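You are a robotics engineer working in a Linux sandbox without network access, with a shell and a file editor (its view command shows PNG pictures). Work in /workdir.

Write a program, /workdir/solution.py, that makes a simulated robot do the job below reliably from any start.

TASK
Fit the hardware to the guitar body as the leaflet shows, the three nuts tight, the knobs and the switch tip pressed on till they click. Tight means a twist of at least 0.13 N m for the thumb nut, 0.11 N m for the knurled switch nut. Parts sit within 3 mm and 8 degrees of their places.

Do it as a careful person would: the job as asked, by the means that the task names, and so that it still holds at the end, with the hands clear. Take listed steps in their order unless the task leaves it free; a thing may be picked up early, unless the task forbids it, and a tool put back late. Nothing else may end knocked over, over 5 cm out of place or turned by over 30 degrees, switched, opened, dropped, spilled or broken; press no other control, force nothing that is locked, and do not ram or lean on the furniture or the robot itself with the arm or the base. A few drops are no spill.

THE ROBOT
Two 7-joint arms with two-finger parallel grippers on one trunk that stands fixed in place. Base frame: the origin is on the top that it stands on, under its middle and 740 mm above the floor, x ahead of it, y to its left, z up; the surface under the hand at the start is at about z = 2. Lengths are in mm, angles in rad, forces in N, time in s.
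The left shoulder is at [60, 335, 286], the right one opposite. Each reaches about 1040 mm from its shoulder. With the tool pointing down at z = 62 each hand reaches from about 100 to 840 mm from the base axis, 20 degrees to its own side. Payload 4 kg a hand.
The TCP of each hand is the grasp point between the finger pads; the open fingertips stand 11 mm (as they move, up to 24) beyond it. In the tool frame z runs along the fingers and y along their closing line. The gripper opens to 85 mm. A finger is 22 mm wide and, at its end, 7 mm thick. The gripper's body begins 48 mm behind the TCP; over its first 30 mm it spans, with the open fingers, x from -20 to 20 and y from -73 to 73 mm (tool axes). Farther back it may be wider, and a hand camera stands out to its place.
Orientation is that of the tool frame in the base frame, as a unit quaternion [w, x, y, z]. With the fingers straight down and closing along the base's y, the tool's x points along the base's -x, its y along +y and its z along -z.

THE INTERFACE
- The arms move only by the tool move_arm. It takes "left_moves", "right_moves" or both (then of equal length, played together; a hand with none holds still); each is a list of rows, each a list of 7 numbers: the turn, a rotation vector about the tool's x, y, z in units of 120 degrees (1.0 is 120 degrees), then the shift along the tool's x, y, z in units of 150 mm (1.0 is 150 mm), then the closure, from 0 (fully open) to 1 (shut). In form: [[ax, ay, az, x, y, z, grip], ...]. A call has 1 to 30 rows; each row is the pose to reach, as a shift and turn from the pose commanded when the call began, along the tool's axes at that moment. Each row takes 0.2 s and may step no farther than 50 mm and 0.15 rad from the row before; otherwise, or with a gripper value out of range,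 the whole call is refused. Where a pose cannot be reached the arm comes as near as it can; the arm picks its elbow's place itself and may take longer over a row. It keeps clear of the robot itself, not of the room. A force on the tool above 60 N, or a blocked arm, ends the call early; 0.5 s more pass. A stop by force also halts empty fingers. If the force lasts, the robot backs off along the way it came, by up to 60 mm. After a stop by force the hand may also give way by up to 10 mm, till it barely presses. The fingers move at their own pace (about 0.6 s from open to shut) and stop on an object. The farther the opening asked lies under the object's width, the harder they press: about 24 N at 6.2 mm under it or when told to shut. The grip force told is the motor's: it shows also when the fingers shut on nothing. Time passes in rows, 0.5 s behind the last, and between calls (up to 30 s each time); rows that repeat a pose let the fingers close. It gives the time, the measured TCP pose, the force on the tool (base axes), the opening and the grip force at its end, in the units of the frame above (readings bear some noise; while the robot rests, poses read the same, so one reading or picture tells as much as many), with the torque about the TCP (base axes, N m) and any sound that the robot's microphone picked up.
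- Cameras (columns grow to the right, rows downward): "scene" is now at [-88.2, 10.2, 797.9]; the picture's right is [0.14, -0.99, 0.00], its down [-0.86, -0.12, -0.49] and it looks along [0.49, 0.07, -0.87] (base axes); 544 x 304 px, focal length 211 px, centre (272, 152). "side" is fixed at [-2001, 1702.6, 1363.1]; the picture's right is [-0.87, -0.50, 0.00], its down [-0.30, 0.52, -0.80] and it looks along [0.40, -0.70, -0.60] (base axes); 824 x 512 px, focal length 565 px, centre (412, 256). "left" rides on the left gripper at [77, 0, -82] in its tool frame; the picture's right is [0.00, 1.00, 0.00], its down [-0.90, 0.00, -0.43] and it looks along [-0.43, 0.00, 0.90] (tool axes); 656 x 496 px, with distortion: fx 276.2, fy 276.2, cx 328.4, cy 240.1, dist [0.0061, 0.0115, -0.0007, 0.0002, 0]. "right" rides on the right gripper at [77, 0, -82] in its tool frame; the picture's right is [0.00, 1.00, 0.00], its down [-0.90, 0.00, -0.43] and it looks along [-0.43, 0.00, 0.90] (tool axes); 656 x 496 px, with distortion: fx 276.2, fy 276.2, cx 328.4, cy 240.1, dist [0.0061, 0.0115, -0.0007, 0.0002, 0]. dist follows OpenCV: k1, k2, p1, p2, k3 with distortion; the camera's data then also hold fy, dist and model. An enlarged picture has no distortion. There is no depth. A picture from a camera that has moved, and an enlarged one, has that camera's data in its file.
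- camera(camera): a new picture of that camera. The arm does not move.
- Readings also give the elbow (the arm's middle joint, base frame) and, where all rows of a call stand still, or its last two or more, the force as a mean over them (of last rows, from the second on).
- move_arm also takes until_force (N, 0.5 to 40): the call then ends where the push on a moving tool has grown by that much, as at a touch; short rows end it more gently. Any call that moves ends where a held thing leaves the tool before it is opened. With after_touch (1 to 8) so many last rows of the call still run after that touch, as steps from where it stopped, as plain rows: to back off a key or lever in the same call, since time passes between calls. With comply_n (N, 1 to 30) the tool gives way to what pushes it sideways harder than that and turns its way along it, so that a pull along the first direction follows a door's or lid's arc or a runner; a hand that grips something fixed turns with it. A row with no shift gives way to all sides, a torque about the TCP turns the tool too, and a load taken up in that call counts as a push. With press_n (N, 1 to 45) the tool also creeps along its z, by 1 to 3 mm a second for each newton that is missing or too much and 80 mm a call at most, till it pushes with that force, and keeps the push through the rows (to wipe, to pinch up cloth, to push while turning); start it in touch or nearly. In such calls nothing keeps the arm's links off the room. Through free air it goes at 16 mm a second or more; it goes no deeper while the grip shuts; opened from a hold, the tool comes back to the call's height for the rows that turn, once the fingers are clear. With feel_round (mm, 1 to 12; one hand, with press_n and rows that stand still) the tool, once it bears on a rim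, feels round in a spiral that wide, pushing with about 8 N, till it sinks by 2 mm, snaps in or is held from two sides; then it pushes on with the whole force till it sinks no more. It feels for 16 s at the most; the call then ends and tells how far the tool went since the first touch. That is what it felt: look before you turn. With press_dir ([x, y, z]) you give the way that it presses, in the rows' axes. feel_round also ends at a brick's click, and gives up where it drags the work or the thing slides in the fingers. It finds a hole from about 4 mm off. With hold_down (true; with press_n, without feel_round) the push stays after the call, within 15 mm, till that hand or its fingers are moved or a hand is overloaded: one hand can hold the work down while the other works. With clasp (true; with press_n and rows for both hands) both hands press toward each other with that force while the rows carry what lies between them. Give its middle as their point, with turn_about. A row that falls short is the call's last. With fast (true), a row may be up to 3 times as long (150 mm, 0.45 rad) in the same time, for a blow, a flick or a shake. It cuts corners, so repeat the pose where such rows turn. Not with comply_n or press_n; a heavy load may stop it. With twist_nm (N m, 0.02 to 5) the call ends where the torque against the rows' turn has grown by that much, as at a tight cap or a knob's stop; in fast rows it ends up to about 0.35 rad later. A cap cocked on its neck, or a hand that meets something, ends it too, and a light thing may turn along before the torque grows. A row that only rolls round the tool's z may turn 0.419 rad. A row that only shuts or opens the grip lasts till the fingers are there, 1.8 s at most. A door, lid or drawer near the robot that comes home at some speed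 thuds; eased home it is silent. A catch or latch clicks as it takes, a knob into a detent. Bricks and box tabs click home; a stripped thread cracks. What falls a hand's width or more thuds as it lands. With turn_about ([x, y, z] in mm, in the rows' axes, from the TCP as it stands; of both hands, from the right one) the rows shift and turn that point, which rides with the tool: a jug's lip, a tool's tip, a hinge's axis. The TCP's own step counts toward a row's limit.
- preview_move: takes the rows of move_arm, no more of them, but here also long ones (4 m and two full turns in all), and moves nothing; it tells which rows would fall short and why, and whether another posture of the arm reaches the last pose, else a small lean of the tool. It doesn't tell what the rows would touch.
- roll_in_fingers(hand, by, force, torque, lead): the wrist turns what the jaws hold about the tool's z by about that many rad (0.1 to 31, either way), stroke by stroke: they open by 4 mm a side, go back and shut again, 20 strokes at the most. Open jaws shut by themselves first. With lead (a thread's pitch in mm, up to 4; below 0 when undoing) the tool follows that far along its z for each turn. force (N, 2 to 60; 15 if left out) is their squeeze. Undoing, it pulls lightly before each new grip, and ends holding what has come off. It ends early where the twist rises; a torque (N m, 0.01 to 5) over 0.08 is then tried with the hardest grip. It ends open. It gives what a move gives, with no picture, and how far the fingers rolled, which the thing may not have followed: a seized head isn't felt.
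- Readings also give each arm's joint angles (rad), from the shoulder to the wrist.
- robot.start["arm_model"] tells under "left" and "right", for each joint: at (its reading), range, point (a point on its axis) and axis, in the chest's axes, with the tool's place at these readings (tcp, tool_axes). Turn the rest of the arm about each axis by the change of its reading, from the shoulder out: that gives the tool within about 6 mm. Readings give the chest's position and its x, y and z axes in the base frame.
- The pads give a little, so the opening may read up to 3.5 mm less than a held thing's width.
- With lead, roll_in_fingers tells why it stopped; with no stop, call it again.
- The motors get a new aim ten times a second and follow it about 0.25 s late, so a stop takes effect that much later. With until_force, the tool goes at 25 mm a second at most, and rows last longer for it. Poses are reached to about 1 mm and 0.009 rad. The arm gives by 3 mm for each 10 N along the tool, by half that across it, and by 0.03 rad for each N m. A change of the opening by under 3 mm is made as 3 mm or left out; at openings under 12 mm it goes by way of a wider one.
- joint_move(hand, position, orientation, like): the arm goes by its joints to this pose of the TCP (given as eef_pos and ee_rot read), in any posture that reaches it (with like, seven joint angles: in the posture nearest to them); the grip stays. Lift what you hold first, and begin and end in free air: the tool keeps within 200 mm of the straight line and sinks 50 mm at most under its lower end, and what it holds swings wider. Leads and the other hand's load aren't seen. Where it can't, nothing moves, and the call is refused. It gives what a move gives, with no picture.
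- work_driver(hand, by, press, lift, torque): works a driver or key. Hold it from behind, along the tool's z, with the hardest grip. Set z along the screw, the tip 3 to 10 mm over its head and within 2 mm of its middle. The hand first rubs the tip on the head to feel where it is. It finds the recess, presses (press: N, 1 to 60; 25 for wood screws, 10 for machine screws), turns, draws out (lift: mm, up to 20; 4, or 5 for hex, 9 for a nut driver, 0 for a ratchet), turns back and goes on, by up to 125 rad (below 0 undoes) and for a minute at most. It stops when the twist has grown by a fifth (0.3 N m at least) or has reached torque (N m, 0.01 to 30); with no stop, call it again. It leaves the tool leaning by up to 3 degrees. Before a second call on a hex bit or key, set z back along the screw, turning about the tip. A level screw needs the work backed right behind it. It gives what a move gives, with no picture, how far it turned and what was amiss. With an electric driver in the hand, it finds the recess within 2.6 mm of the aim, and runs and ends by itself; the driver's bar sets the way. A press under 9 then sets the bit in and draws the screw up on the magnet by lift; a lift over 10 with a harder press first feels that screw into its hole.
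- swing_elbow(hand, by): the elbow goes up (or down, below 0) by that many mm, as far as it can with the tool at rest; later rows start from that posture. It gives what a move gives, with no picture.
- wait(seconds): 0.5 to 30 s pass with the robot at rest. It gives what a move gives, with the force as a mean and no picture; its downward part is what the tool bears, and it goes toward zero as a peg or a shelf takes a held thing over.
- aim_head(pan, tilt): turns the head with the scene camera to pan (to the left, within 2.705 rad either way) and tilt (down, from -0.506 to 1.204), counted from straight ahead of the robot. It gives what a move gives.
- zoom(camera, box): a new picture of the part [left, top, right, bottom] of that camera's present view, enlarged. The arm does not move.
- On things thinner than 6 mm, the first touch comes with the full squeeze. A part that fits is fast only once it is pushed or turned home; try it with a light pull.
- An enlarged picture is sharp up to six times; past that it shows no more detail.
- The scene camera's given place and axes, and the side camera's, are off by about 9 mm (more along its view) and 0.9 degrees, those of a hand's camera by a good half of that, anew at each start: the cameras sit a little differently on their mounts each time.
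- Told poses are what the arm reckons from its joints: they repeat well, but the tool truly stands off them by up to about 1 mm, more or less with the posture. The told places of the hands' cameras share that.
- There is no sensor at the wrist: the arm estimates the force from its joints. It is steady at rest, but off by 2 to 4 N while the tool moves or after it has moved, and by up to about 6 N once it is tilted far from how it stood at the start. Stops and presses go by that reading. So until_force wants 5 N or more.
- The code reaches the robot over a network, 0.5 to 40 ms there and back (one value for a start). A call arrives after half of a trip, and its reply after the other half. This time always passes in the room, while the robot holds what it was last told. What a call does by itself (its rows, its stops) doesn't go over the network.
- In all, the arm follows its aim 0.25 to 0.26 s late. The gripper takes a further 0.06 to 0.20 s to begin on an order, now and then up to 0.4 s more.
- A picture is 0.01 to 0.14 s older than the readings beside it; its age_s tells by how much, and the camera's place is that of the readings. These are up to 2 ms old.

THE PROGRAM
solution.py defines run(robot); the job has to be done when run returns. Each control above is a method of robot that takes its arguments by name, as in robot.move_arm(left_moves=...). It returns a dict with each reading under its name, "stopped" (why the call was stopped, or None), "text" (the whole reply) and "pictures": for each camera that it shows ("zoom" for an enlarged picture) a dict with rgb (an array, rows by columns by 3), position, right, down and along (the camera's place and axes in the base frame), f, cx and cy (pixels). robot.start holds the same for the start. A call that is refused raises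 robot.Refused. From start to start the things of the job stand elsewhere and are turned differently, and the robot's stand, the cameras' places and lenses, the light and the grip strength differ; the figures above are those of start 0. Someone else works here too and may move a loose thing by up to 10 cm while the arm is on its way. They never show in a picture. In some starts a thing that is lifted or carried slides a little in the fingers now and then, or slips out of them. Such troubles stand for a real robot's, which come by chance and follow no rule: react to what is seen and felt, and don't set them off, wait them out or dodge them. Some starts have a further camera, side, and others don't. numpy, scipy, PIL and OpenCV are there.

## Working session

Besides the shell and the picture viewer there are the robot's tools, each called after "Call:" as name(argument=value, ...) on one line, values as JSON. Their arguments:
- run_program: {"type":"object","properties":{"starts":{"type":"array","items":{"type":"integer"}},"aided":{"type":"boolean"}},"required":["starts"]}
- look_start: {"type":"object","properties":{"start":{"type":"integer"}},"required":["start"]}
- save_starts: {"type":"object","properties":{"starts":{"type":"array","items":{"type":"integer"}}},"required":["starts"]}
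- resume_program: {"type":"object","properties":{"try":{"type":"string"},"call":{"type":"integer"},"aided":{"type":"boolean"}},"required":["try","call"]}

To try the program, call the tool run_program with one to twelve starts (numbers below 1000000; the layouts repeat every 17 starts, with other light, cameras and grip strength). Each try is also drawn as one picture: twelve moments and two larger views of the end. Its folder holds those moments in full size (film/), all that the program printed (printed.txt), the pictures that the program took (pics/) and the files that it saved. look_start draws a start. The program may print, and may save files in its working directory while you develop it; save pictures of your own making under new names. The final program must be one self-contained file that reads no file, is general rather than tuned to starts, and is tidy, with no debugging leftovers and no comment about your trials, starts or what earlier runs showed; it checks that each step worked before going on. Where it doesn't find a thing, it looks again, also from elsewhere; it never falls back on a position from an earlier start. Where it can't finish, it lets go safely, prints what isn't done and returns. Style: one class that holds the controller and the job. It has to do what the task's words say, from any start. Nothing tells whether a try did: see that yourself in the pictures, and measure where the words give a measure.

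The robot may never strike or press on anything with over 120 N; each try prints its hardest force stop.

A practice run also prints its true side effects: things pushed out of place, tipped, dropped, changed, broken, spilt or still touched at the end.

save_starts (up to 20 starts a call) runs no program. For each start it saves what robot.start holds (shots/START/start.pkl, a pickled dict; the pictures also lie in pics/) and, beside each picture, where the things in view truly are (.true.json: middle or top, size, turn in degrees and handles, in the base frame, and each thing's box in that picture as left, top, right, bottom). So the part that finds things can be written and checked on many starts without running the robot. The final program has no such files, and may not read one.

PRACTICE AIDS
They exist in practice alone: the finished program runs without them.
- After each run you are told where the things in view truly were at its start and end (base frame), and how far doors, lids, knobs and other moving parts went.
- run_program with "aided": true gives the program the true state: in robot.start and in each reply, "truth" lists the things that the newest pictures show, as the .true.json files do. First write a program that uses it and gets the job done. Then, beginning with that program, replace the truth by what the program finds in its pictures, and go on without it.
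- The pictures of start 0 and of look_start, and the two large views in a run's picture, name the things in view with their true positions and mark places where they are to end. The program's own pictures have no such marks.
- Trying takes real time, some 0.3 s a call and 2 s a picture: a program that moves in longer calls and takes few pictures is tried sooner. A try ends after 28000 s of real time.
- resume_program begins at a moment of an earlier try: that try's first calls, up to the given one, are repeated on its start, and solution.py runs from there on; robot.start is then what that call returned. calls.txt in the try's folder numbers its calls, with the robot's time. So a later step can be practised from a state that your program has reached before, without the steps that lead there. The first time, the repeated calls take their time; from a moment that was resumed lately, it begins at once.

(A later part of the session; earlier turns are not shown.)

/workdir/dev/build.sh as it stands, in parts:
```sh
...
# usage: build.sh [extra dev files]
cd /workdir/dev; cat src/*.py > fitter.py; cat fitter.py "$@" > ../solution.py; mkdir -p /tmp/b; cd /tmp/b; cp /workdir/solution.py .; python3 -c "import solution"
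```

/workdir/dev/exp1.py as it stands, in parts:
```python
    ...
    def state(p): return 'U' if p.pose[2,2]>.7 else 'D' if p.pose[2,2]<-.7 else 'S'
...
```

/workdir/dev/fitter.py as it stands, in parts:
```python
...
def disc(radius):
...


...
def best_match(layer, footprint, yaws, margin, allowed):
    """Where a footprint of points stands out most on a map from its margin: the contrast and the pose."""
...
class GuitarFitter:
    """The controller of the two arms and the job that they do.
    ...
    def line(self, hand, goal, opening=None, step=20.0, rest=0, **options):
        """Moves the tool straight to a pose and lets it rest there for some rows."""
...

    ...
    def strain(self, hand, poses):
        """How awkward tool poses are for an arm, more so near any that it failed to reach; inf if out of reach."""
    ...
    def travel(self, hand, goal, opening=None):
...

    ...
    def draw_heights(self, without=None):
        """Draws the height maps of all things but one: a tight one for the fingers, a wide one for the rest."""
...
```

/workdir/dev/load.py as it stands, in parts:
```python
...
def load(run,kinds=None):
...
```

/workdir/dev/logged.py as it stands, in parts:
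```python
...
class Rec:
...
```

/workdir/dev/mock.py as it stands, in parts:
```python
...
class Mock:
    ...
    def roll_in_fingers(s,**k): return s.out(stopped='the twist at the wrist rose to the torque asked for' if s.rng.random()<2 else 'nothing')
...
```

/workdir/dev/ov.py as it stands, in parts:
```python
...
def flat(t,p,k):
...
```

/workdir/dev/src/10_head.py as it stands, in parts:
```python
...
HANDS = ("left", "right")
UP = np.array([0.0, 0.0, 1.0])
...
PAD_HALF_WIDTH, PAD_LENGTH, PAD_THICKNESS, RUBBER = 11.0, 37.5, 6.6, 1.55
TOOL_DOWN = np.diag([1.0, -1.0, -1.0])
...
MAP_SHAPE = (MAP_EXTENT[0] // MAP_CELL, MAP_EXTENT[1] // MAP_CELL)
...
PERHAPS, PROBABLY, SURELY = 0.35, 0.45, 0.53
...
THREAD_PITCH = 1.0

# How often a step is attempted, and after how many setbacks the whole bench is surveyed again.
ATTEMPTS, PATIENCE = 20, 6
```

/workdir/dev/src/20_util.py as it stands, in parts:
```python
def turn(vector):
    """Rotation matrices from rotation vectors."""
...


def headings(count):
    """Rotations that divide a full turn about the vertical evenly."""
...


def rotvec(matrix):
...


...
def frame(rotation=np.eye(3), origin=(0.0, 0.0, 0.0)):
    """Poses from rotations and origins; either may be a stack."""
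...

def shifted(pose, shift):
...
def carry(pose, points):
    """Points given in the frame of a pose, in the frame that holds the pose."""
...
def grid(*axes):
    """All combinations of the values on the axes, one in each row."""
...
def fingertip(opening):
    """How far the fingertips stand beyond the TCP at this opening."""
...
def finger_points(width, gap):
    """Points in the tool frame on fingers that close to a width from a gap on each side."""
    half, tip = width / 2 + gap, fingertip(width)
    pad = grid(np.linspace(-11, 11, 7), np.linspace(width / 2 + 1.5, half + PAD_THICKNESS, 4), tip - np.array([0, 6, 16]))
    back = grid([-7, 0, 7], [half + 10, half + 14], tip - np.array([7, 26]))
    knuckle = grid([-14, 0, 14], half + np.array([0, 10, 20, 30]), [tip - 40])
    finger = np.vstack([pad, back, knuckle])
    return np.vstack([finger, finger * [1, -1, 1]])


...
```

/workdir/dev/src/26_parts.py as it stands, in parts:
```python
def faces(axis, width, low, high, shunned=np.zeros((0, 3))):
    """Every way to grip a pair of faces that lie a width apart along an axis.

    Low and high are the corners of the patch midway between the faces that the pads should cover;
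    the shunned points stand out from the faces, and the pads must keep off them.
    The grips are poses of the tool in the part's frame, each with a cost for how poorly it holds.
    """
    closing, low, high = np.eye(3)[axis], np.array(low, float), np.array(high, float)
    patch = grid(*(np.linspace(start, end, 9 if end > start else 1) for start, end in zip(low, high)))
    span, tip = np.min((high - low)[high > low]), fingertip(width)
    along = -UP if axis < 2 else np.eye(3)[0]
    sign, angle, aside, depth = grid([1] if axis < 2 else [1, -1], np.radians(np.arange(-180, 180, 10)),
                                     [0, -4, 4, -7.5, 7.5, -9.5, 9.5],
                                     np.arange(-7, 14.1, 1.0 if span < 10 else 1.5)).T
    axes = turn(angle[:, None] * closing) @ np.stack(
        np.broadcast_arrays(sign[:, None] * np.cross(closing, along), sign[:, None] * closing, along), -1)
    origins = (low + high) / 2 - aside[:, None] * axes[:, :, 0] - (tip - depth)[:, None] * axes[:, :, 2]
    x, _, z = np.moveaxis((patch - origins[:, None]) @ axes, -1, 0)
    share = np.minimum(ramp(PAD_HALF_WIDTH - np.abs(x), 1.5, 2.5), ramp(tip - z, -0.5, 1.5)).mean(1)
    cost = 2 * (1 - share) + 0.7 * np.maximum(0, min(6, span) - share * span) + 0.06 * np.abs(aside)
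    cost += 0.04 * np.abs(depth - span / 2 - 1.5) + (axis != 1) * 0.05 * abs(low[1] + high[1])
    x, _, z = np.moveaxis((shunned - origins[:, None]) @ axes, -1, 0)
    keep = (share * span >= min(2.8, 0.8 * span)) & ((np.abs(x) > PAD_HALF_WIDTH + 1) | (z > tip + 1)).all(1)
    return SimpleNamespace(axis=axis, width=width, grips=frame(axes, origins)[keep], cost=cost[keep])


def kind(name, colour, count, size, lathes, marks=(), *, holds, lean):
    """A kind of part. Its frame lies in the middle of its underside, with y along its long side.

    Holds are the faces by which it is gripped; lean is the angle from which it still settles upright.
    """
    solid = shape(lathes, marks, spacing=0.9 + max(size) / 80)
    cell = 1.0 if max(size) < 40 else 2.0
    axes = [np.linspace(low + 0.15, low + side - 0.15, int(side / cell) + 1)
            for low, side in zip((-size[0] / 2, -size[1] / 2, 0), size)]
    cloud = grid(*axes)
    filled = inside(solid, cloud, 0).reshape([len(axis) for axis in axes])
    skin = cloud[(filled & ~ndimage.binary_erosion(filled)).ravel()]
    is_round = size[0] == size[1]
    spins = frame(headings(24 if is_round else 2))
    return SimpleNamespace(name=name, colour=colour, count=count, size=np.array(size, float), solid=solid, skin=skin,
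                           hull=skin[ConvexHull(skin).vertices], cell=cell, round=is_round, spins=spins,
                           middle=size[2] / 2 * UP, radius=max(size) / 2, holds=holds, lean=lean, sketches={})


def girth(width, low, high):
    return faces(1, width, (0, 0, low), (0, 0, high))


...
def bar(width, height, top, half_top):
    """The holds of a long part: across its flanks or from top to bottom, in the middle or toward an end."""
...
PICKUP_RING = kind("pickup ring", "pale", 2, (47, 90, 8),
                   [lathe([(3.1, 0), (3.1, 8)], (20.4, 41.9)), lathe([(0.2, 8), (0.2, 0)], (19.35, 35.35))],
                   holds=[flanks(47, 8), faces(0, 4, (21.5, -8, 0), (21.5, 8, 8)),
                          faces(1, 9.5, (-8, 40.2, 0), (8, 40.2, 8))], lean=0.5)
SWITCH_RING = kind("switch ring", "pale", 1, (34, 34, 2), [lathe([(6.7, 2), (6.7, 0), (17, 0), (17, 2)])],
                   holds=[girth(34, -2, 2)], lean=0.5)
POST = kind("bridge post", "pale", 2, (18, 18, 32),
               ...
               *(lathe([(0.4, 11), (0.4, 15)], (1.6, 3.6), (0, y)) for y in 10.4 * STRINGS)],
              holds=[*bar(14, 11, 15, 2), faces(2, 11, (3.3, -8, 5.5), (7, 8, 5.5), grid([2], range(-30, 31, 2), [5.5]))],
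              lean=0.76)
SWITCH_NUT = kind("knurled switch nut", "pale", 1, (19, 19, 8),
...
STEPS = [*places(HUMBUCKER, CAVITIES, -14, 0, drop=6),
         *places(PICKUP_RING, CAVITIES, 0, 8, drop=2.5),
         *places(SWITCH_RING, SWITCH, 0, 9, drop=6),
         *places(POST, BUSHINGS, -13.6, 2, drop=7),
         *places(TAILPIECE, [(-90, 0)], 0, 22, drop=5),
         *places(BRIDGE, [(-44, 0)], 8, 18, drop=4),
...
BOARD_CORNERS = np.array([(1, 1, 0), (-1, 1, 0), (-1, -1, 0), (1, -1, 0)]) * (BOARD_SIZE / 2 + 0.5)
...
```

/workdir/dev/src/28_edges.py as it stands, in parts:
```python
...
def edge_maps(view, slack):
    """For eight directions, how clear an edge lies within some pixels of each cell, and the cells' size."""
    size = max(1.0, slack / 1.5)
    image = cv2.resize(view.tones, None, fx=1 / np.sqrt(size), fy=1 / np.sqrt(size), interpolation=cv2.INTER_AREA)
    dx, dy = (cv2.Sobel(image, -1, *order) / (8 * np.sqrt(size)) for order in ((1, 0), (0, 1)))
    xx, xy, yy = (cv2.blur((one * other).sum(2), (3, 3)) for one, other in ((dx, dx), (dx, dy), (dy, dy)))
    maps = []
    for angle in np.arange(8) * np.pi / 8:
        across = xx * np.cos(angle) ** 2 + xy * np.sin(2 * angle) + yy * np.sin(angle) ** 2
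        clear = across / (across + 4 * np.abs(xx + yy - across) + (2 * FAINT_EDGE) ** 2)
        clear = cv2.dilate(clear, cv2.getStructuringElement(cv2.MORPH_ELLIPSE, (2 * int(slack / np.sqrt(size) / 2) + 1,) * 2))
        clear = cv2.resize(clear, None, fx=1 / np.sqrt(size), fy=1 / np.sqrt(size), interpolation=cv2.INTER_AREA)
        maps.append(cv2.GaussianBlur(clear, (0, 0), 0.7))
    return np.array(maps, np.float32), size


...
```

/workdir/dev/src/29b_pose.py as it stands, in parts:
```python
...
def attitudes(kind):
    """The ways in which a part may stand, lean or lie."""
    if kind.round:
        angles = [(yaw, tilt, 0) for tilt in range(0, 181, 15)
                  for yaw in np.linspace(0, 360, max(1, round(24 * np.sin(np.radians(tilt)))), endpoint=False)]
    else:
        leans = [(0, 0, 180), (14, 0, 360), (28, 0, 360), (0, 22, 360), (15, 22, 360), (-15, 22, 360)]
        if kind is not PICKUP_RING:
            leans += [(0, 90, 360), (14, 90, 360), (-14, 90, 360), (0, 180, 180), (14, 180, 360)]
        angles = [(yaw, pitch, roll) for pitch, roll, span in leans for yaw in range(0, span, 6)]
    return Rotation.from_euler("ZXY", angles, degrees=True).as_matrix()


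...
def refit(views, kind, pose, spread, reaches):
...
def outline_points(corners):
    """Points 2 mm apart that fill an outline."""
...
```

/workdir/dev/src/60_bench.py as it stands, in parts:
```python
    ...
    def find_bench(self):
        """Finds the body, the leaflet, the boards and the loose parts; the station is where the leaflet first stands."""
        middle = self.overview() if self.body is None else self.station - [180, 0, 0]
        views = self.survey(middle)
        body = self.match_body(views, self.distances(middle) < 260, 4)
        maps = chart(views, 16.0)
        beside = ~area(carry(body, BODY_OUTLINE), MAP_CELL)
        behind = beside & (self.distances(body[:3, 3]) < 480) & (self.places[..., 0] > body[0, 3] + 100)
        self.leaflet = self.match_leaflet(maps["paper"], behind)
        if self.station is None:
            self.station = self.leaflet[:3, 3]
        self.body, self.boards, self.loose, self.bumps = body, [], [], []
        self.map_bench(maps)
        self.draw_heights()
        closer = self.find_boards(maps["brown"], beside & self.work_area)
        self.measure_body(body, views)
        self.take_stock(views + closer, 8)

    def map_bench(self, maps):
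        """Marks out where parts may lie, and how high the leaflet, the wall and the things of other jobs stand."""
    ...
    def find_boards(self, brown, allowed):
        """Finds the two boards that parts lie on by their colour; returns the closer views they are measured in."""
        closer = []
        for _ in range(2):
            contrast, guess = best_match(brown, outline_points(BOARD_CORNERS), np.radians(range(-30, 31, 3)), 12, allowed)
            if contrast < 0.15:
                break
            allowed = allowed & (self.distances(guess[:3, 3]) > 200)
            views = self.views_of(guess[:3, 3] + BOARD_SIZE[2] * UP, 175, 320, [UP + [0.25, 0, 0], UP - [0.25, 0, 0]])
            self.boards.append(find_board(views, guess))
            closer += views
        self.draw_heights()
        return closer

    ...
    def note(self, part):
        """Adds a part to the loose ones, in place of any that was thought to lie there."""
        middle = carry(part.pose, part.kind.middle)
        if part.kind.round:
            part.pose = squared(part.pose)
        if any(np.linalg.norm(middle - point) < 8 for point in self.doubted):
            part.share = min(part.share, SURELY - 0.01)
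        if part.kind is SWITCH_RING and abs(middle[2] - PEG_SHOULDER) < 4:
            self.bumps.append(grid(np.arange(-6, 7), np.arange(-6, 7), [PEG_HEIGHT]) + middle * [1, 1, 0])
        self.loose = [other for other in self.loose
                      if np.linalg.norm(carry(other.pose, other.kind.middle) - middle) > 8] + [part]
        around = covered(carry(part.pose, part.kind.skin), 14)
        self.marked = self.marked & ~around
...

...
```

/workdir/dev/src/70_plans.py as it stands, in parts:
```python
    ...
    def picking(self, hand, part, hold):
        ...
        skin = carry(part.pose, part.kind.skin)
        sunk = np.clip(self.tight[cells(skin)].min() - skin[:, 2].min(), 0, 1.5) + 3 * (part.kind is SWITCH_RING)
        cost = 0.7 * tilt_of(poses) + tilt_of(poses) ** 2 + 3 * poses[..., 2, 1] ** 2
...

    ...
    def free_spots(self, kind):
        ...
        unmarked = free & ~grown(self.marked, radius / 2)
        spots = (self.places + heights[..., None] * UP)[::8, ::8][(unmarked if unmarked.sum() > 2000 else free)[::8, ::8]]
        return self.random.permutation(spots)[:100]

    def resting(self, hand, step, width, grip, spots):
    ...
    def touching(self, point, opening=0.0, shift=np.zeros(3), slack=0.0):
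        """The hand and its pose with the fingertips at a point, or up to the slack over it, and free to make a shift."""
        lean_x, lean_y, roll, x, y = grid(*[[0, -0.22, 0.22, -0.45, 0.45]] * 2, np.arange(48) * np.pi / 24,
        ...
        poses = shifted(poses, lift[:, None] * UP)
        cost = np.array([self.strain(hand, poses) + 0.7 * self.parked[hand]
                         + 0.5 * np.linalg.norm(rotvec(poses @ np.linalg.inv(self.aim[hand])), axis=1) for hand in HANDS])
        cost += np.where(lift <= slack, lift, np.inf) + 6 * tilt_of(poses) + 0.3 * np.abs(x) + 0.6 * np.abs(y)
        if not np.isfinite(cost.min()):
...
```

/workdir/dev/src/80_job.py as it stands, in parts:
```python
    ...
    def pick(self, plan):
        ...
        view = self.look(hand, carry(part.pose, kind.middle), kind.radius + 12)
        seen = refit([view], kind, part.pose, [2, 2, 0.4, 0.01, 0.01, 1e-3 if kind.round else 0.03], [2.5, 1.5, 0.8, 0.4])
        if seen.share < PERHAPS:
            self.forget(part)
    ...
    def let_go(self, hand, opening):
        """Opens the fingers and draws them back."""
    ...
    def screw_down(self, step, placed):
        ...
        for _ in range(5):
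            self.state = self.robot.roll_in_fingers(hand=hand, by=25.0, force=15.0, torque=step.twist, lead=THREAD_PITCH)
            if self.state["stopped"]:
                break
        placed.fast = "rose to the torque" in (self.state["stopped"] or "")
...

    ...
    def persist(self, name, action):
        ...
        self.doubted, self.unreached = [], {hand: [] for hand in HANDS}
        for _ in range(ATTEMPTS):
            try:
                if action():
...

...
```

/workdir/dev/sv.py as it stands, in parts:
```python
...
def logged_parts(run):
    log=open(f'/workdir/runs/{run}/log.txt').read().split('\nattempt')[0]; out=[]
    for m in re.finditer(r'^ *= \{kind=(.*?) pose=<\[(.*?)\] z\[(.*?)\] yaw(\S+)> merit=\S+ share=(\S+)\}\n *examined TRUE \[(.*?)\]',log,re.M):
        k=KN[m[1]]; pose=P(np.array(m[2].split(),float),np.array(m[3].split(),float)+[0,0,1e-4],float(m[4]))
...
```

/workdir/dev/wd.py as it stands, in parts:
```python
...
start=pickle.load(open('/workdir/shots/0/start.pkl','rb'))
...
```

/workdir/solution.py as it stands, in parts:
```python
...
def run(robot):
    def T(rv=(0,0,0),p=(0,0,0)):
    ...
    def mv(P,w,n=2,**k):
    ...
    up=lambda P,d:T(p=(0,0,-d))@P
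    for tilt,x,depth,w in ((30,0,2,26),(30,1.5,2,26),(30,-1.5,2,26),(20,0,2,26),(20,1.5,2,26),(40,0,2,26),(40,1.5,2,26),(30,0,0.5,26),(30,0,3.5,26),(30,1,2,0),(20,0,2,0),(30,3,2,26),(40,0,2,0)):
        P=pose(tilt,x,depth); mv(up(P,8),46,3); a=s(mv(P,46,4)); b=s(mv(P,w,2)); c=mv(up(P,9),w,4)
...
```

Call:
resume_program(try="028_start374", call=189, aided=true)

```text
start 374: the program ran to its end; ended at 525 s after 103 calls; force stops 0; side effects: none; picture: runs/032_start374/film.png
truly, at the start (base frame, mm): guitar body middle [365.0, 7.0, 37.0], turned -90.0 degrees; humbucker middle [565.0, -281.0, 13.0], turned 40.0 degrees; pickup ring middle [361.0, -260.0, 22.0], turned -179.0 degrees; humbucker middle [208.0, -295.0, 26.0], turned 55.0 degrees; pickup ring middle [446.0, -422.0, 15.0], turned 22.0 degrees; bridge post middle [362.0, 259.0, 20.0], turned -51.0 degrees; bridge middle [164.0, 357.0, 7.0], turned -163.0 degrees; tailpiece middle [282.0, 469.0, 7.0], turned 136.0 degrees; switch ring middle [483.0, -279.0, 27.0], turned -90.0 degrees; black volume knob middle [293.0, 346.0, 27.0], turned -16.0 degrees; cream tone knob middle [565.0, 312.0, 9.0], turned 156.0 degrees; black volume knob middle [413.0, 245.0, 10.0], turned 122.0 degrees; cream tone knob middle [253.0, 335.0, 27.0], turned 21.0 degrees; switch tip middle [452.0, -235.0, 6.0], turned 78.0 degrees; knob board middle [375.0, 335.0, 9.0], turned -90.0 degrees; guitar leaflet middle [634.0, 10.0, 133.0], turned -90.0 degrees
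truly, at the end (base frame, mm): guitar body middle [365.0, 7.0, 37.0], turned -90.0 degrees; humbucker middle [565.0, -281.0, 13.0], turned 40.0 degrees; pickup ring middle [361.0, -260.0, 22.0], turned -179.0 degrees; humbucker middle [207.0, -295.0, 25.0], turned 54.0 degrees; pickup ring middle [446.0, -422.0, 15.0], turned 22.0 degrees; bridge middle [164.0, 357.0, 7.0], turned -163.0 degrees; tailpiece middle [282.0, 469.0, 7.0], turned 136.0 degrees; switch ring middle [303.0, -335.0, 19.0], turned -38.0 degrees; thumb nut middle [155.0, 195.0, 6.0], turned -21.0 degrees; thumb nut middle [182.0, 128.0, 6.0], turned -76.0 degrees; knurled switch nut middle [216.0, -409.0, 4.0], turned -21.0 degrees; switch tip middle [452.0, -235.0, 6.0], turned 78.0 degrees; pickup board middle [375.0, -315.0, 16.0], turned -90.0 degrees; patch plug middle [114.0, -769.0, 6.0], turned 4.0 degrees; power plug middle [42.0, -729.0, 6.0], turned 178.0 degrees; pedalboard middle [265.0, -990.0, 41.0], turned -90.0 degrees
30 0 2 26 | z42.1 Fz1.1 w46.3 g0.0  | z45.2 Fz3.5 w26.4 g0.2  | z50.7 Fz1.8 w26.4 g0.1  no [[312.0, -330.0, 19.0]]
30 1.5 2 26 | z42.2 Fz1.4 w46.3 g0.0  | z43.6 Fz4.4 w31.7 g16.5  | z50.7 Fz1.1 w31.7 g17.1  HELD [[312.0, -330.0, 19.0]]
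30 -1.5 2 26 | z42.1 Fz1.8 w46.1 g0.0  | z43.5 Fz3.8 w31.7 g17.0  | z50.2 Fz0.0 w31.7 g17.4  HELD [[311.0, -331.0, 19.0]]
20 0 2 26 | z41.9 Fz0.6 w46.3 g0.0  | z43.3 Fz3.9 w31.7 g17.5  | z50.0 Fz0.2 w31.7 g17.3  HELD [[311.0, -331.0, 19.0]]
20 1.5 2 26 | z41.7 Fz0.3 w46.3 g0.1  | z43.6 Fz3.5 w31.7 g17.0  | z50.5 Fz0.1 w31.7 g16.6  HELD [[310.0, -331.0, 19.0]]
40 0 2 26 | z41.3 Fz1.0 w46.3 g0.0  | z42.7 Fz5.5 w31.7 g15.6  | z49.8 Fz1.1 w31.7 g16.2  HELD [[309.0, -332.0, 19.0]]
40 1.5 2 26 | z41.4 Fz2.4 w46.3 g0.1  | z43.0 Fz4.9 w31.7 g17.4  | z50.1 Fz2.7 w31.7 g17.2  HELD [[308.0, -332.0, 19.0]]
30 0 0.5 26 | z42.9 Fz1.5 w46.3 g0.1  | z43.5 Fz1.1 w31.7 g17.3  | z52.3 Fz-0.1 w31.2 g17.2  HELD [[308.0, -333.0, 19.0]]
30 0 3.5 26 | z41.7 Fz3.3 w46.3 g0.5  | z43.7 Fz5.6 w31.2 g17.8  | z49.1 Fz-0.1 w31.2 g16.8  HELD [[307.0, -334.0, 19.0]]
30 1 2 0 | z41.7 Fz1.7 w46.3 g0.4  | z43.8 Fz5.6 w31.2 g30.1  | z50.5 Fz1.2 w31.2 g29.7  HELD [[306.0, -334.0, 19.0]]
20 0 2 0 | z41.8 Fz2.1 w46.1 g0.1  | z43.8 Fz3.3 w31.2 g29.7  | z50.5 Fz0.1 w31.2 g30.0  HELD [[305.0, -334.0, 19.0]]
30 3 2 26 | z42.0 Fz2.1 w46.1 g0.5  | z43.8 Fz3.4 w31.2 g17.4  | z50.7 Fz2.1 w31.2 g17.8  HELD [[304.0, -335.0, 19.0]]
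40 0 2 0 | z41.4 Fz1.8 w46.1 g0.3  | z43.0 Fz6.0 w31.2 g30.1  | z50.2 Fz1.5 w31.2 g29.8  HELD [[303.0, -335.0, 19.0]]
```

```bash
cd /workdir/dev; cp -r src src_027; python3 - <<'E'
def sub(p,*pairs):
    s=open('src/'+p).read()
    for old,new in pairs:
        assert s.count(old)==1,(p,old,s.count(old)); s=s.replace(old,new)
    open('src/'+p,'w').write(s)
sub('10_head.py',
("# How often a step is attempted, and after how many setbacks the whole bench is surveyed again.\nATTEMPTS, PATIENCE = 20, 6\n",
 "# How often and for how many seconds a step is attempted, and after how many setbacks the bench is surveyed again.\nATTEMPTS, STEP_TIME, PATIENCE = 20, 1800, 6\n"))
sub('20_util.py',
("    pad = grid(np.linspace(-11, 11, 7), np.linspace(width / 2 + 1.5, half + PAD_THICKNESS, 4), tip - np.array([0, 6, 16]))\n",
 "    across = np.linspace(width / 2 + 1.5, half + PAD_THICKNESS, 4)\n    pad = grid(np.linspace(-11, 11, 7), across, tip - np.array([0, 6, 16]))\n"))
sub('26_parts.py',
("def faces(axis, width, low, high, shunned=np.zeros((0, 3))):","def faces(axis, width, low, high, shunned=np.zeros((0, 3)), sink=0.0):"),
("""    the shunned points stand out from the faces, and the pads must keep off them.
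""","""    the shunned points stand out from the faces, and the pads must keep off them.
    Sink is how far the fingers may be sent into the floor; below zero, it is room that they need over it.
"""),
("    return SimpleNamespace(axis=axis, width=width, grips=frame(axes, origins)[keep], cost=cost[keep])\n",
 '''    return SimpleNamespace(width=width, grips=frame(axes, origins)[keep], cost=cost[keep], sink=sink)


def pinch(width):
    """Grips with the corners of the pads on the floor; they catch a thin disc that level pads would ride over."""
    angles = np.radians([[-40], [-30], [-20], [20], [30], [40]])
    corners = np.sign(angles) * [1 - PAD_HALF_WIDTH, 0, 0] + fingertip(width) * UP
    grips = frame(TOOL_DOWN @ turn(angles * [0, 1, 0]), -1.5 * UP) @ frame(origin=-corners)
    return SimpleNamespace(width=width, grips=grips, cost=np.full(len(grips), 2.0), sink=3.0)
'''),
("*, holds, lean):","*, holds, lean, reversible=False):"),
("""lean is the angle from which it still settles upright.
""","""lean is the angle from which it still settles upright.
    A reversible part has two faces that are alike.
"""),
("""    return SimpleNamespace(name=name, colour=colour, count=count, size=np.array(size, float), solid=solid, skin=skin,
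                           hull=skin[ConvexHull(skin).vertices], cell=cell, round=is_round, spins=spins,
                           middle=size[2] / 2 * UP, radius=max(size) / 2, holds=holds, lean=lean, sketches={})
""","""    return SimpleNamespace(name=name, colour=colour, count=count, size=np.array(size, float), solid=solid, skin=skin,
                           hull=skin[ConvexHull(skin).vertices], cell=cell, round=is_round, spins=spins,
                           middle=size[2] / 2 * UP, radius=max(size) / 2, holds=holds, lean=lean,
                           reversible=reversible, sketches={})
"""),
("def girth(width, low, high):\n    return faces(1, width, (0, 0, low), (0, 0, high))","def girth(width, low, high, sink=0.0):\n    return faces(1, width, (0, 0, low), (0, 0, high), sink=sink)"),
("(8, 40.2, 8))], lean=0.5)","(8, 40.2, 8))], lean=0.5, reversible=True)"),
("holds=[girth(34, -2, 2)], lean=0.5)","holds=[girth(34, -2, 2, sink=-2.0), pinch(34)], lean=0.5, reversible=True)"),
("""              holds=[*bar(14, 11, 15, 2), faces(2, 11, (3.3, -8, 5.5), (7, 8, 5.5), grid([2], range(-30, 31, 2), [5.5]))],
              lean=0.76)""","""              holds=[*bar(14, 11, 15, 2),
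                     faces(2, 11, (3.3, -8, 5.5), (7, 8, 5.5), grid([2], range(-30, 31, 2), [5.5]))], lean=0.76)"""))
sub('28_edges.py',
("        clear = cv2.dilate(clear, cv2.getStructuringElement(cv2.MORPH_ELLIPSE, (2 * int(slack / np.sqrt(size) / 2) + 1,) * 2))\n",
 "        clear = cv2.dilate(clear, disc(slack / np.sqrt(size) / 2))\n"))
sub('29b_pose.py',
("for tilt in range(0, 181, 15)\n","for tilt in range(0, 91 if kind.reversible else 181, 15)\n"),
("if kind is not PICKUP_RING:","if not kind.reversible:"))
sub('60_bench.py',
('"""Finds the body, the leaflet, the boards and the loose parts; the station is where the leaflet first stands."""','"""Finds the body, the leaflet, the boards and the loose parts; the leaflet\'s first place marks the station."""'),
("""        closer = []
        for _ in range(2):
            contrast, guess = best_match(brown, outline_points(BOARD_CORNERS), np.radians(range(-30, 31, 3)), 12, allowed)
""","""        closer, footprint = [], outline_points(BOARD_CORNERS)
        for _ in range(2):
            contrast, guess = best_match(brown, footprint, np.radians(range(-30, 31, 3)), 12, allowed)
"""),
("""        if any(np.linalg.norm(middle - point) < 8 for point in self.doubted):
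            part.share = min(part.share, SURELY - 0.01)
""","""        part.share -= 0.12 * sum(np.linalg.norm(middle - point) < 8 for point in self.doubted)
"""))
sub('70_plans.py',
("0, 1.5) + 3 * (part.kind is SWITCH_RING)","0, 1.5) + hold.sink"),
("""        spots = (self.places + heights[..., None] * UP)[::8, ::8][(unmarked if unmarked.sum() > 2000 else free)[::8, ::8]]
        return self.random.permutation(spots)[:100]
""","""        chosen = (unmarked if unmarked.sum() > 2000 else free)[::8, ::8]
        return self.random.permutation((self.places + heights[..., None] * UP)[::8, ::8][chosen])[:100]
"""),
('"""The hand and its pose with the fingertips at a point, or up to the slack over it, and free to make a shift."""','"""The hand and its pose with the fingertips at a point, or up to the slack over it, free to make a shift."""'),
("""        cost = np.array([self.strain(hand, poses) + 0.7 * self.parked[hand]
                         + 0.5 * np.linalg.norm(rotvec(poses @ np.linalg.inv(self.aim[hand])), axis=1) for hand in HANDS])
""","""        cost = np.array([0.5 * np.linalg.norm(rotvec(poses @ np.linalg.inv(self.aim[hand])), axis=1)
                         + self.strain(hand, poses) + 0.7 * self.parked[hand] for hand in HANDS])
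"""))
sub('80_job.py',
("""        seen = refit([view], kind, part.pose, [2, 2, 0.4, 0.01, 0.01, 1e-3 if kind.round else 0.03], [2.5, 1.5, 0.8, 0.4])
""","""        spread = [2, 2, 0.4, 0.01, 0.01, 1e-3 if kind.round else 0.03]
        seen = refit([view], kind, part.pose, spread, [2.5, 1.5, 0.8, 0.4])
"""),
("""            self.state = self.robot.roll_in_fingers(hand=hand, by=25.0, force=15.0, torque=step.twist, lead=THREAD_PITCH)
""","""            self.state = self.robot.roll_in_fingers(hand=hand, by=25.0, force=15.0, torque=step.twist,
                                                    lead=THREAD_PITCH)
"""),
("""        for _ in range(ATTEMPTS):
            try:""","""        deadline = self.state["t"] + STEP_TIME
        for _ in range(ATTEMPTS):
            if self.state["t"] > deadline:
                break
            try:"""))
E
grep -n "\.axis" src/*.py; awk 'length>120{print FILENAME":"FNR": "length}' src/*.py; cat wd.py | head -20
cat > flat.py <<'E'

def run(robot):
    S=pickle.load(open('/workdir/shots/0/start.pkl','rb')) if 0 else START
    R=Rec(robot); R.start={**S,**{k:v for k,v in robot.start.items() if k!='pictures'}}
    f=GuitarFitter(R); f.mount=dict(OLD['mount']); f.body=OLD['body']; f.boards=OLD['boards']; f.leaflet=OLD['leaflet']; f.station=f.leaflet[:3,3]
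    z=np.zeros(MAP_SHAPE,np.float32); f.map_bench(dict(sharp=z,foreign=z,seen=z==0)); f.closure['left']=1-46/85; f.parked['right']=True
    f.bumps=[grid(range(175,245),range(-335,-255),[48]),grid(range(312,410),range(-287,-233),[28])]; f.draw_heights()
    f.line('left',shifted(f.aim['left'],50*UP),rest=3); f.last_seen=np.array([314.,-328,18])
    STEPS[:]=[STEPS[4]]; f.prepare=lambda:True
    _m=GuitarFitter.missing
    GuitarFitter.missing=lambda f,kind: _m(f,kind) if kind is SWITCH_RING else 0
    _i=GuitarFitter.insert; n=[0]
    def insert(f,hand,step):
        if n[0]>=1: return _i(f,hand,step)
        p=carry(f.body,[50,-70,0]); n[0]+=1
        goal=frame(origin=p+8*UP)@frame(headings(12))@f.held[hand].grip; goal=goal[f.strain(hand,goal).argmin()]
        f.travel(hand,goal); f.last_seen=p; f.let_go(hand,50); f.setbacks=-1
        raise RuntimeError('laid down for practice')
    GuitarFitter.insert=insert
    global ATTEMPTS; ATTEMPTS=4
    try: f.run()
    except Exception: print(traceback.format_exc()[-600:])
E
python3 - <<'E'
import pickle,numpy as np,base64,zlib
S=pickle.load(open('/workdir/shots/0/start.pkl','rb')); L=pickle.load(open('/workdir/runs/028_start374/log.pkl','rb'))
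c=__import__('json').load(open(sorted(__import__('glob').glob('/workdir/runs/028_start374/pics/000_left.json'))[0])); print(c)
S={'arm_model':S['arm_model'],'chest position':S['chest position'],'pictures':{h:{**{k:v for k,v in S['pictures'][h].items() if k in('f','cx','cy')},'rgb':np.zeros((496,656,1),np.uint8)} for h in('left','right')}}
L.pop('views')
open('/workdir/dev/flat.py','a').write("import zlib,base64\nSTART,OLD=pickle.loads(zlib.decompress(base64.b64decode(%r)))\n"%base64.b64encode(zlib.compress(pickle.dumps((S,L)))))
E
./build.sh logged.py flat.py
```

```text
from load import *
start=pickle.load(open('/workdir/shots/0/start.pkl','rb'))
W=pickle.load(open('/workdir/dev/worlds.pkl','rb')); KN={k.name:k for k in KINDS}
LAY={int(r.split('start')[1])%17:r for r in W}
def world(L):
    w=W[LAY[L]]; f=GuitarFitter(SimpleNamespace(start=start))
    f.body,f.leaflet,f.boards,f.bumps,f.clutter,f.work_area,f.marked=w['body'],w['leaflet'],w['boards'],list(w['bumps']),w['clutter'].copy(),w['work_area'],cv2.morphologyEx(w['marked'].astype(np.uint8),cv2.MORPH_OPEN,np.ones((3,3),np.uint8))>0
    f.station=f.leaflet[:3,3]; f.loose=[SimpleNamespace(kind=KN[n],pose=squared(p) if KN[n].round else p.copy(),share=.7) for n,p in w['loose']]; f.marked&=~covered(np.vstack([carry(p.pose,p.kind.skin) for p in f.loose]),14); f.draw_heights(); return f
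def tilt(p): return np.degrees(angle_between(p[:3,2],UP))
{'position': [342.8, 186.9, 376.1], 'right': [0.0003, 1.0, 0.0021], 'down': [0.9029, -0.0012, 0.4297], 'along': [0.4297, 0.0018, -0.9029], 'f': 276.2, 'cx': 328.4, 'cy': 240.1, 'fy': 276.2, 'dist': [0.0061, 0.0115, -0.0007, 0.0002, 0], 'model': 'radial', 'age_s': 0.037}
```

Call:
resume_program(try="028_start374", call=189, aided=true)

```text
start 374: the program ran to its end; ended at 528 s after 86 calls; force stops 0; side effects: none; picture: runs/033_start374/film.png
truly, at the start (base frame, mm): guitar body middle [365.0, 7.0, 37.0], turned -90.0 degrees; humbucker middle [565.0, -281.0, 13.0], turned 40.0 degrees; pickup ring middle [361.0, -260.0, 22.0], turned -179.0 degrees; humbucker middle [208.0, -295.0, 26.0], turned 55.0 degrees; pickup ring middle [446.0, -422.0, 15.0], turned 22.0 degrees; bridge post middle [362.0, 259.0, 20.0], turned -51.0 degrees; bridge middle [164.0, 357.0, 7.0], turned -163.0 degrees; tailpiece middle [282.0, 469.0, 7.0], turned 136.0 degrees; switch ring middle [483.0, -279.0, 27.0], turned -90.0 degrees; black volume knob middle [293.0, 346.0, 27.0], turned -16.0 degrees; cream tone knob middle [565.0, 312.0, 9.0], turned 156.0 degrees; black volume knob middle [413.0, 245.0, 10.0], turned 122.0 degrees; cream tone knob middle [253.0, 335.0, 27.0], turned 21.0 degrees; switch tip middle [452.0, -235.0, 6.0], turned 78.0 degrees; knob board middle [375.0, 335.0, 9.0], turned -90.0 degrees; guitar leaflet middle [634.0, 10.0, 133.0], turned -90.0 degrees
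truly, at the end (base frame, mm): guitar body middle [365.0, 7.0, 37.0], turned -90.0 degrees; humbucker middle [565.0, -281.0, 13.0], turned 40.0 degrees; pickup ring middle [361.0, -260.0, 22.0], turned -179.0 degrees; humbucker middle [208.0, -295.0, 26.0], turned 55.0 degrees; pickup ring middle [446.0, -422.0, 15.0], turned 22.0 degrees; bridge middle [164.0, 357.0, 7.0], turned -163.0 degrees; tailpiece middle [282.0, 469.0, 7.0], turned 136.0 degrees; switch ring middle [306.0, -339.0, 19.0], turned -26.0 degrees; thumb nut middle [155.0, 195.0, 6.0], turned -21.0 degrees; black volume knob middle [293.0, 346.0, 27.0], turned -16.0 degrees; thumb nut middle [182.0, 128.0, 6.0], turned -76.0 degrees; black volume knob middle [413.0, 245.0, 10.0], turned 122.0 degrees; cream tone knob middle [253.0, 335.0, 27.0], turned 21.0 degrees; knurled switch nut middle [216.0, -409.0, 4.0], turned -21.0 degrees; switch tip middle [452.0, -235.0, 6.0], turned 78.0 degrees; valve shield middle [287.0, 616.0, 56.0], turned -90.0 degrees
switch ring: the fingers did not close on it as they should
switch ring: the fingers did not close on it as they should
switch ring: the fingers did not close on it as they should
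switch ring: the fingers did not close on it as they should
Not fitted: switch ring
```

```bash
cd /workdir/dev; sed -n '/^attempt/,$p' ../runs/033_start374/log.txt | grep -E "^ *(= \{part|examined|width|#[0-9]+ move_arm|refit|pic )" | sed -E 's/merit=\S+ //; s/M\[[^]]*\] //; s/STOP=stopped in row[^{]*/STOP /; s/  +/ /g' | cut -c1-250 | head -40; grep -E "refit \[v40|= \{part" ../runs/028_start374/log.txt | head -4 | cut -c1-250; python3 -c "
from fitter import *
np.set_printoptions(precision=2,suppress=True)
for g in SWITCH_RING.holds[1].grips[[2,3]]: print(g[:3,2],carry(g,[[-11,0,23.7],[11,0,23.7]]))"
```

```text
 pic v0 left at [ 390. -263. 226.] tilt17 aimerr [-0.39 0.94 -0.94] q[ 0.8 0.8 -0.5 1.1 0.4 1.1 -0.2]
 pic v1 left at [ 197. -247. 235.] tilt8 aimerr [ 0.2 -1.25 0.61] q[ 1. 0.7 -0.6 1.2 0.5 1.2 -0.2]
 pic v2 left at [ 293. -231. 101.] tilt17 aimerr [-0.2 0.58 -0.73] q[ 0.9 0.8 -0.5 1.5 0.6 0.7 -0.2]
 pic v3 left at [ 310. -310. 112.] tilt9 aimerr [0.14 0.29 0.86] q[ 1. 1. -0.5 0.9 0.5 1.1 -0.1]
 examined TRUE [314.0, -328.0, 19.0] yaw-25.0 T0 z[18.0, 20.0] est [ 314.37 -327.27 17.93] switch ring 0.79 z[0.01 0.01 1. ]
 = {part={kind=switch ring pose=<[ 314.36 -327.28 16.93] z[0.01 0.01 1. ] yaw39.64> share=0.788} hand=left width=34 pose=<[ 315.2 -328.21 41.11] z[ 0.13 -0.32 -0.94] yaw-65.03> gap=6. direct=True cost=4.211}
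 pic v4 left at [ 316. -328. 71.] tilt20 aimerr [0.05 0.11 0.21] q[ 1. 1. -0.4 1.2 0.6 0.7 -0.4]
 refit [v4] moved [ 0.08 0.19 -0.17] rot [-0.16 -0.32 -0. ] share 0.84
 #18 move_arm left [8.] -> t435.7 [314.4, -329.5, 41.9] F[-1.7, -0.1, 3.3] w46.3 STOP=None {}
 pic v5 left at [ 383. -261. 228.] tilt20 aimerr [-0.38 0.22 -0.49] q[ 0.8 0.8 -0.6 1.2 0.4 1. -0.2]
 pic v6 left at [ 198. -274. 225.] tilt17 aimerr [ 0.59 -0.92 0.54] q[ 1. 0.7 -0.6 1.3 0.5 1. -0.3]
 pic v7 left at [ 284. -238. 101.] tilt17 aimerr [-0.53 -0.18 -0.16] q[ 0.9 0.8 -0.5 1.5 0.6 0.6 -0.3]
 pic v8 left at [ 300. -316. 111.] tilt8 aimerr [-0.1 0.2 -0.26] q[ 1. 1. -0.5 0.9 0.5 1.1 -0.1]
 examined TRUE [304.0, -335.0, 19.0] yaw-31.0 T0 z[18.0, 20.0] est [ 304.34 -333.47 17.97] switch ring 0.79 z[0. 0.01 1. ]
 = {part={kind=switch ring pose=<[ 304.33 -333.48 16.97] z[0. 0.01 1. ] yaw71.02> share=0.79} hand=left width=34 pose=<[ 304.99 -334.41 41.15] z[ 0.15 -0.32 -0.94] yaw-63.82> gap=6. direct=True cost=5.003}
 pic v9 left at [ 305. -335. 71.] tilt21 aimerr [ 0.15 -0.41 0.25] q[ 1. 1. -0.4 1.2 0.6 0.7 -0.5]
 refit [v9] moved [ 0.12 0.33 -0.1 ] rot [-0.1 -0.25 0. ] share 0.85
 #38 move_arm left [8.] -> t459.7 [304.6, -335.3, 41.9] F[-0.6, 1.1, 3.6] w46.1 STOP=None {}
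 pic v10 left at [ 382. -270. 226.] tilt17 aimerr [ 0.23 -0.41 -0.66] q[ 0.8 0.8 -0.6 1.1 0.4 1.1 -0.3]
 pic v11 left at [ 188. -251. 235.] tilt9 aimerr [0.26 0.61 0.46] q[ 1. 0.7 -0.6 1.2 0.5 1.2 -0.3]
 pic v12 left at [ 270. -242. 101.] tilt17 aimerr [-0.24 0.18 0.04] q[ 1. 0.8 -0.4 1.5 0.5 0.6 -0.6]
 pic v13 left at [ 310. -313. 111.] tilt9 aimerr [ 0.04 -0.42 0.2 ] q[ 1. 1. -0.6 0.9 0.5 1.1 -0.1]
 examined TRUE [315.0, -331.0, 19.0] yaw-34.0 T0 z[18.0, 20.0] est [ 315.12 -329.85 17.31] switch ring 0.66 z[-0.01 0.03 1. ]
 = {part={kind=switch ring pose=<[ 315.13 -329.88 16.31] z[-0.01 0.03 1. ] yaw110.12> share=0.655} hand=left width=34 pose=<[ 314.99 -330.49 40.51] z[ 0.04 -0.37 -0.93] yaw-85.06> gap=6. direct=True cost=6.09}
 pic v14 left at [ 315. -330. 70.] tilt22 aimerr [ 0.06 0.11 -0.26] q[ 0.8 1.1 -0.7 1.2 0.8 0.7 -0.1]
 refit [v14] moved [-0.2 0.29 0.32] rot [-0.03 -0.04 0. ] share 0.88
 #58 move_arm left [8.] -> t482.9 [314.8, -330.8, 41.7] F[1.6, 0.4, 4.4] w46.1 STOP=None {}
 pic v15 left at [ 380. -242. 235.] tilt17 aimerr [-0.28 -0.13 -0.01] q[ 0.7 0.8 -0.8 1.1 0.6 1.1 -0. ]
 pic v16 left at [ 198. -248. 234.] tilt9 aimerr [ 0.31 0.12 -0.15] q[ 1. 0.8 -0.8 1.2 0.6 1.2 -0.3]
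 pic v17 left at [ 312. -235. 104.] tilt17 aimerr [-0.84 0.44 -0.52] q[ 0.7 0.9 -0.8 1.5 0.9 0.8 -0. ]
 pic v18 left at [ 305. -314. 111.] tilt9 aimerr [0.67 0.09 0.24] q[ 1. 1.1 -0.7 0.9 0.7 1.2 -0.1]
 examined TRUE [309.0, -334.0, 19.0] yaw-29.0 T0 z[18.0, 20.0] est [ 308.7 -333.15 17.8 ] switch ring 0.56 z[0.02 0. 1. ]
 = {part={kind=switch ring pose=<[ 308.68 -333.16 16.8 ] z[0.02 0. 1. ] yaw11.85> share=0.562} hand=left width=34 pose=<[ 309.4 -334.33 40.96] z[ 0.05 -0.34 -0.94] yaw-77.74> gap=6. direct=True cost=6.448}
 pic v19 left at [ 310. -334. 71.] tilt20 aimerr [-0.19 -0.16 -0.43] q[ 0.9 1.1 -0.7 1.2 0.8 0.8 -0.3]
 refit [v19] moved [-0.11 0.13 -0.3 ] rot [-0.29 -0.3 -0. ] share 0.86
 #78 move_arm left [8.] -> t506.7 [309.5, -334.7, 42.6] F[-1.8, -0.6, 3.6] w46.1 STOP=None {}
  = {part={kind=switch ring pose=<[ 483.32 -278.09   25.2 ] z[-0. -0.  1.] yaw-91.60> merit=98.286 share=0.836} hand=right width=34 pose=<[ 483.32 -278.19   45.88] z[ 0.  0. -1.] yaw13.40> gap=6. direct=True cost=0.892}
  = {part={kind=switch ring pose=<[ 340.73 -440.86   -1.44] z[-0.01  0.05  1.  ] yaw107.19> merit=80.659 share=0.761} hand=right width=34 pose=<[ 339.32 -436.31   21.  ] z[-0.04  0.12 -0.99] yaw-72.81> gap=6. direct=True cost=3.087}
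  = {part={kind=switch ring pose=<[ 315.26 -327.88   16.41] z[ 0.   -0.01  1.  ] yaw-61.85> merit=87.77 share=0.788} hand=left width=34 pose=<[ 315.34 -328.01   38.08] z[-0.    0.01 -1.  ] yaw-61.85> gap=6. direct=True cost=4.31}
  refit [v40] moved [-1.03  0.7   0.16] rot [-0.14 -0.04 -0.  ] share 0.82
[-0.34  0.   -0.94] [[-19.74   0.     5.66]
 [  0.93   0.    -1.86]]
[ 0.34  0.   -0.94] [[-0.93  0.   -1.86]
 [19.74  0.    5.66]]
```

```bash
cd /workdir; python3 - <<'E'
s=open('runs/032_start374/solution.py').read()
a=s.index("    for tilt,x,depth,w in")
s=s[:a]+'''    lev=R.from_rotvec(np.cross([0,0,1],A.T@[0,0,-1])).as_rotvec(); print('level',lev)
    for tilt,y,roll,depth,ws in ((30,0,0,2,(0,)),(30,3,0,2,(0,)),(30,-3,0,2,(0,)),(30,3,0,2,(36,0)),(30,-3,0,2,(36,0)),(30,0,.02,2,(0,)),(30,0,-.02,2,(0,)),(30,0,.02,2,(36,0)),(30,0,-.02,2,(36,0)),(30,0,.02,2,(36,31)),(30,0,-.02,2,(36,31)),(20,2,.01,2,(36,31)),(20,-2,-.01,2,(36,31)),(40,2,.01,2,(36,31))):
        P=T(p=off+(0,y,20.9+depth))@T(lev)@T((roll,0,0))@T((0,np.radians(tilt),0))@T(p=(10,0,-23.7)); mv(up(P,8),46,3); r=mv(P,46,4); a=s(r)
        q=r['left_ee_rot']; yz=R.from_quat([*q[1:],q[0]]).as_matrix()[2,1]
        b=[s(mv(P,w,2)) for w in ws][-1]; w=ws[-1]; c=mv(up(P,9),w,4)
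        held=c['left_grasp_force']>2 and c['left_grip_width']>28
        if held: mv(up(P,3),w,3); mv(up(P,3),46,2)
        else: mv(up(P,9),46,2)
        mv(up(P,9),46,2)
        t=[x['centre'] for x in robot.zoom(camera='left',box=[150,200,500,490]).get('truth') or [] if x['name']=='switch ring']
        print(tilt,y,roll,ws,'yz%.3f'%yz,'|',b,'|',s(c),'HELD' if held else 'no',t)
        if t: off=A.T@((np.array(t[0])-[313,-328.7,19])*[1,1,0]); off[2]=0
'''
open('solution.py','w').write(s)
E
```

```text
(no output)
```

Call:
resume_program(try="028_start374", call=189, aided=true)

```text
start 374: the program ran to its end; ended at 535 s after 114 calls; force stops 0; side effects: none; picture: runs/034_start374/film.png
truly, at the start (base frame, mm): guitar body middle [365.0, 7.0, 37.0], turned -90.0 degrees; humbucker middle [565.0, -281.0, 13.0], turned 40.0 degrees; pickup ring middle [361.0, -260.0, 22.0], turned -179.0 degrees; humbucker middle [208.0, -295.0, 26.0], turned 55.0 degrees; pickup ring middle [446.0, -422.0, 15.0], turned 22.0 degrees; bridge post middle [362.0, 259.0, 20.0], turned -51.0 degrees; bridge middle [164.0, 357.0, 7.0], turned -163.0 degrees; tailpiece middle [282.0, 469.0, 7.0], turned 136.0 degrees; switch ring middle [483.0, -279.0, 27.0], turned -90.0 degrees; black volume knob middle [293.0, 346.0, 27.0], turned -16.0 degrees; cream tone knob middle [565.0, 312.0, 9.0], turned 156.0 degrees; black volume knob middle [413.0, 245.0, 10.0], turned 122.0 degrees; cream tone knob middle [253.0, 335.0, 27.0], turned 21.0 degrees; switch tip middle [452.0, -235.0, 6.0], turned 78.0 degrees; knob board middle [375.0, 335.0, 9.0], turned -90.0 degrees; guitar leaflet middle [634.0, 10.0, 133.0], turned -90.0 degrees
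truly, at the end (base frame, mm): guitar body middle [365.0, 7.0, 37.0], turned -90.0 degrees; humbucker middle [565.0, -281.0, 13.0], turned 40.0 degrees; pickup ring middle [362.0, -251.0, 22.0], turned 180.0 degrees; humbucker middle [207.0, -296.0, 25.0], turned 54.0 degrees; pickup ring middle [446.0, -423.0, 15.0], turned 22.0 degrees; bridge middle [164.0, 357.0, 7.0], turned -163.0 degrees; tailpiece middle [282.0, 469.0, 7.0], turned 136.0 degrees; switch ring middle [338.0, -321.0, 19.0], turned -38.0 degrees; thumb nut middle [155.0, 195.0, 6.0], turned -21.0 degrees; thumb nut middle [182.0, 128.0, 6.0], turned -76.0 degrees; knurled switch nut middle [216.0, -409.0, 4.0], turned -21.0 degrees; switch tip middle [452.0, -235.0, 6.0], turned 78.0 degrees; pickup board middle [375.0, -315.0, 16.0], turned -90.0 degrees; patch plug middle [114.0, -769.0, 6.0], turned 4.0 degrees; power plug middle [42.0, -729.0, 6.0], turned 178.0 degrees; pedalboard middle [265.0, -990.0, 41.0], turned -90.0 degrees
level [ 0.00103397  0.00171196 -0.        ]
30 0 0 (0,) yz-0.000 | z45.4 Fz5.0 w0.0 g19.9  | z49.8 Fz0.0 w0.0 g24.6 STOP no [[321.0, -326.0, 19.0]]
30 3 0 (0,) yz-0.002 | z43.6 Fz4.3 w31.7 g29.2  | z50.1 Fz0.0 w31.7 g29.6  HELD [[320.0, -327.0, 19.0]]
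30 -3 0 (0,) yz-0.002 | z43.8 Fz4.6 w31.7 g29.0  | z49.7 Fz0.6 w31.7 g29.5  HELD [[323.0, -325.0, 19.0]]
30 3 0 (36, 0) yz-0.002 | z43.6 Fz5.4 w31.7 g29.3  | z49.6 Fz-0.4 w31.7 g29.6  HELD [[321.0, -326.0, 19.0]]
30 -3 0 (36, 0) yz-0.002 | z43.4 Fz5.3 w31.7 g29.7  | z50.2 Fz0.1 w31.7 g29.1  HELD [[325.0, -325.0, 19.0]]
30 0 0.02 (0,) yz-0.020 | z45.6 Fz6.6 w0.0 g19.9  | z49.9 Fz0.1 w0.0 g24.4 STOP no [[334.0, -321.0, 19.0]]
30 0 -0.02 (0,) yz0.011 | z43.7 Fz6.5 w31.2 g29.1  | z49.6 Fz1.2 w31.2 g29.5  HELD [[335.0, -320.0, 19.0]]
30 0 0.02 (36, 0) yz-0.021 | z43.8 Fz5.1 w31.2 g29.2  | z49.7 Fz0.5 w31.2 g29.8  HELD [[335.0, -320.0, 19.0]]
30 0 -0.02 (36, 0) yz0.015 | z43.6 Fz6.5 w31.2 g29.8  | z49.8 Fz2.5 w31.2 g29.8  HELD [[336.0, -320.0, 19.0]]
30 0 0.02 (36, 31) yz-0.021 | z43.6 Fz3.3 w31.7 g1.5  | z49.6 Fz-0.1 w31.2 g0.1  no [[337.0, -319.0, 19.0]]
30 0 -0.02 (36, 31) yz0.013 | z43.5 Fz5.0 w31.7 g1.7  | z49.8 Fz-0.3 w31.2 g0.3  no [[338.0, -319.0, 19.0]]
20 2 0.01 (36, 31) yz-0.012 | z43.3 Fz3.6 w31.2 g1.7  | z49.6 Fz0.9 w31.2 g0.6  no [[337.0, -320.0, 19.0]]
20 -2 -0.01 (36, 31) yz0.001 | z43.2 Fz8.7 w31.7 g2.9  | z49.4 Fz0.0 w31.2 g1.3  no [[339.0, -319.0, 19.0]]
40 2 0.01 (36, 31) yz-0.010 | z43.0 Fz7.4 w31.2 g2.0  | z47.9 Fz0.2 w31.2 g1.7  no [[338.0, -321.0, 19.0]]
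```

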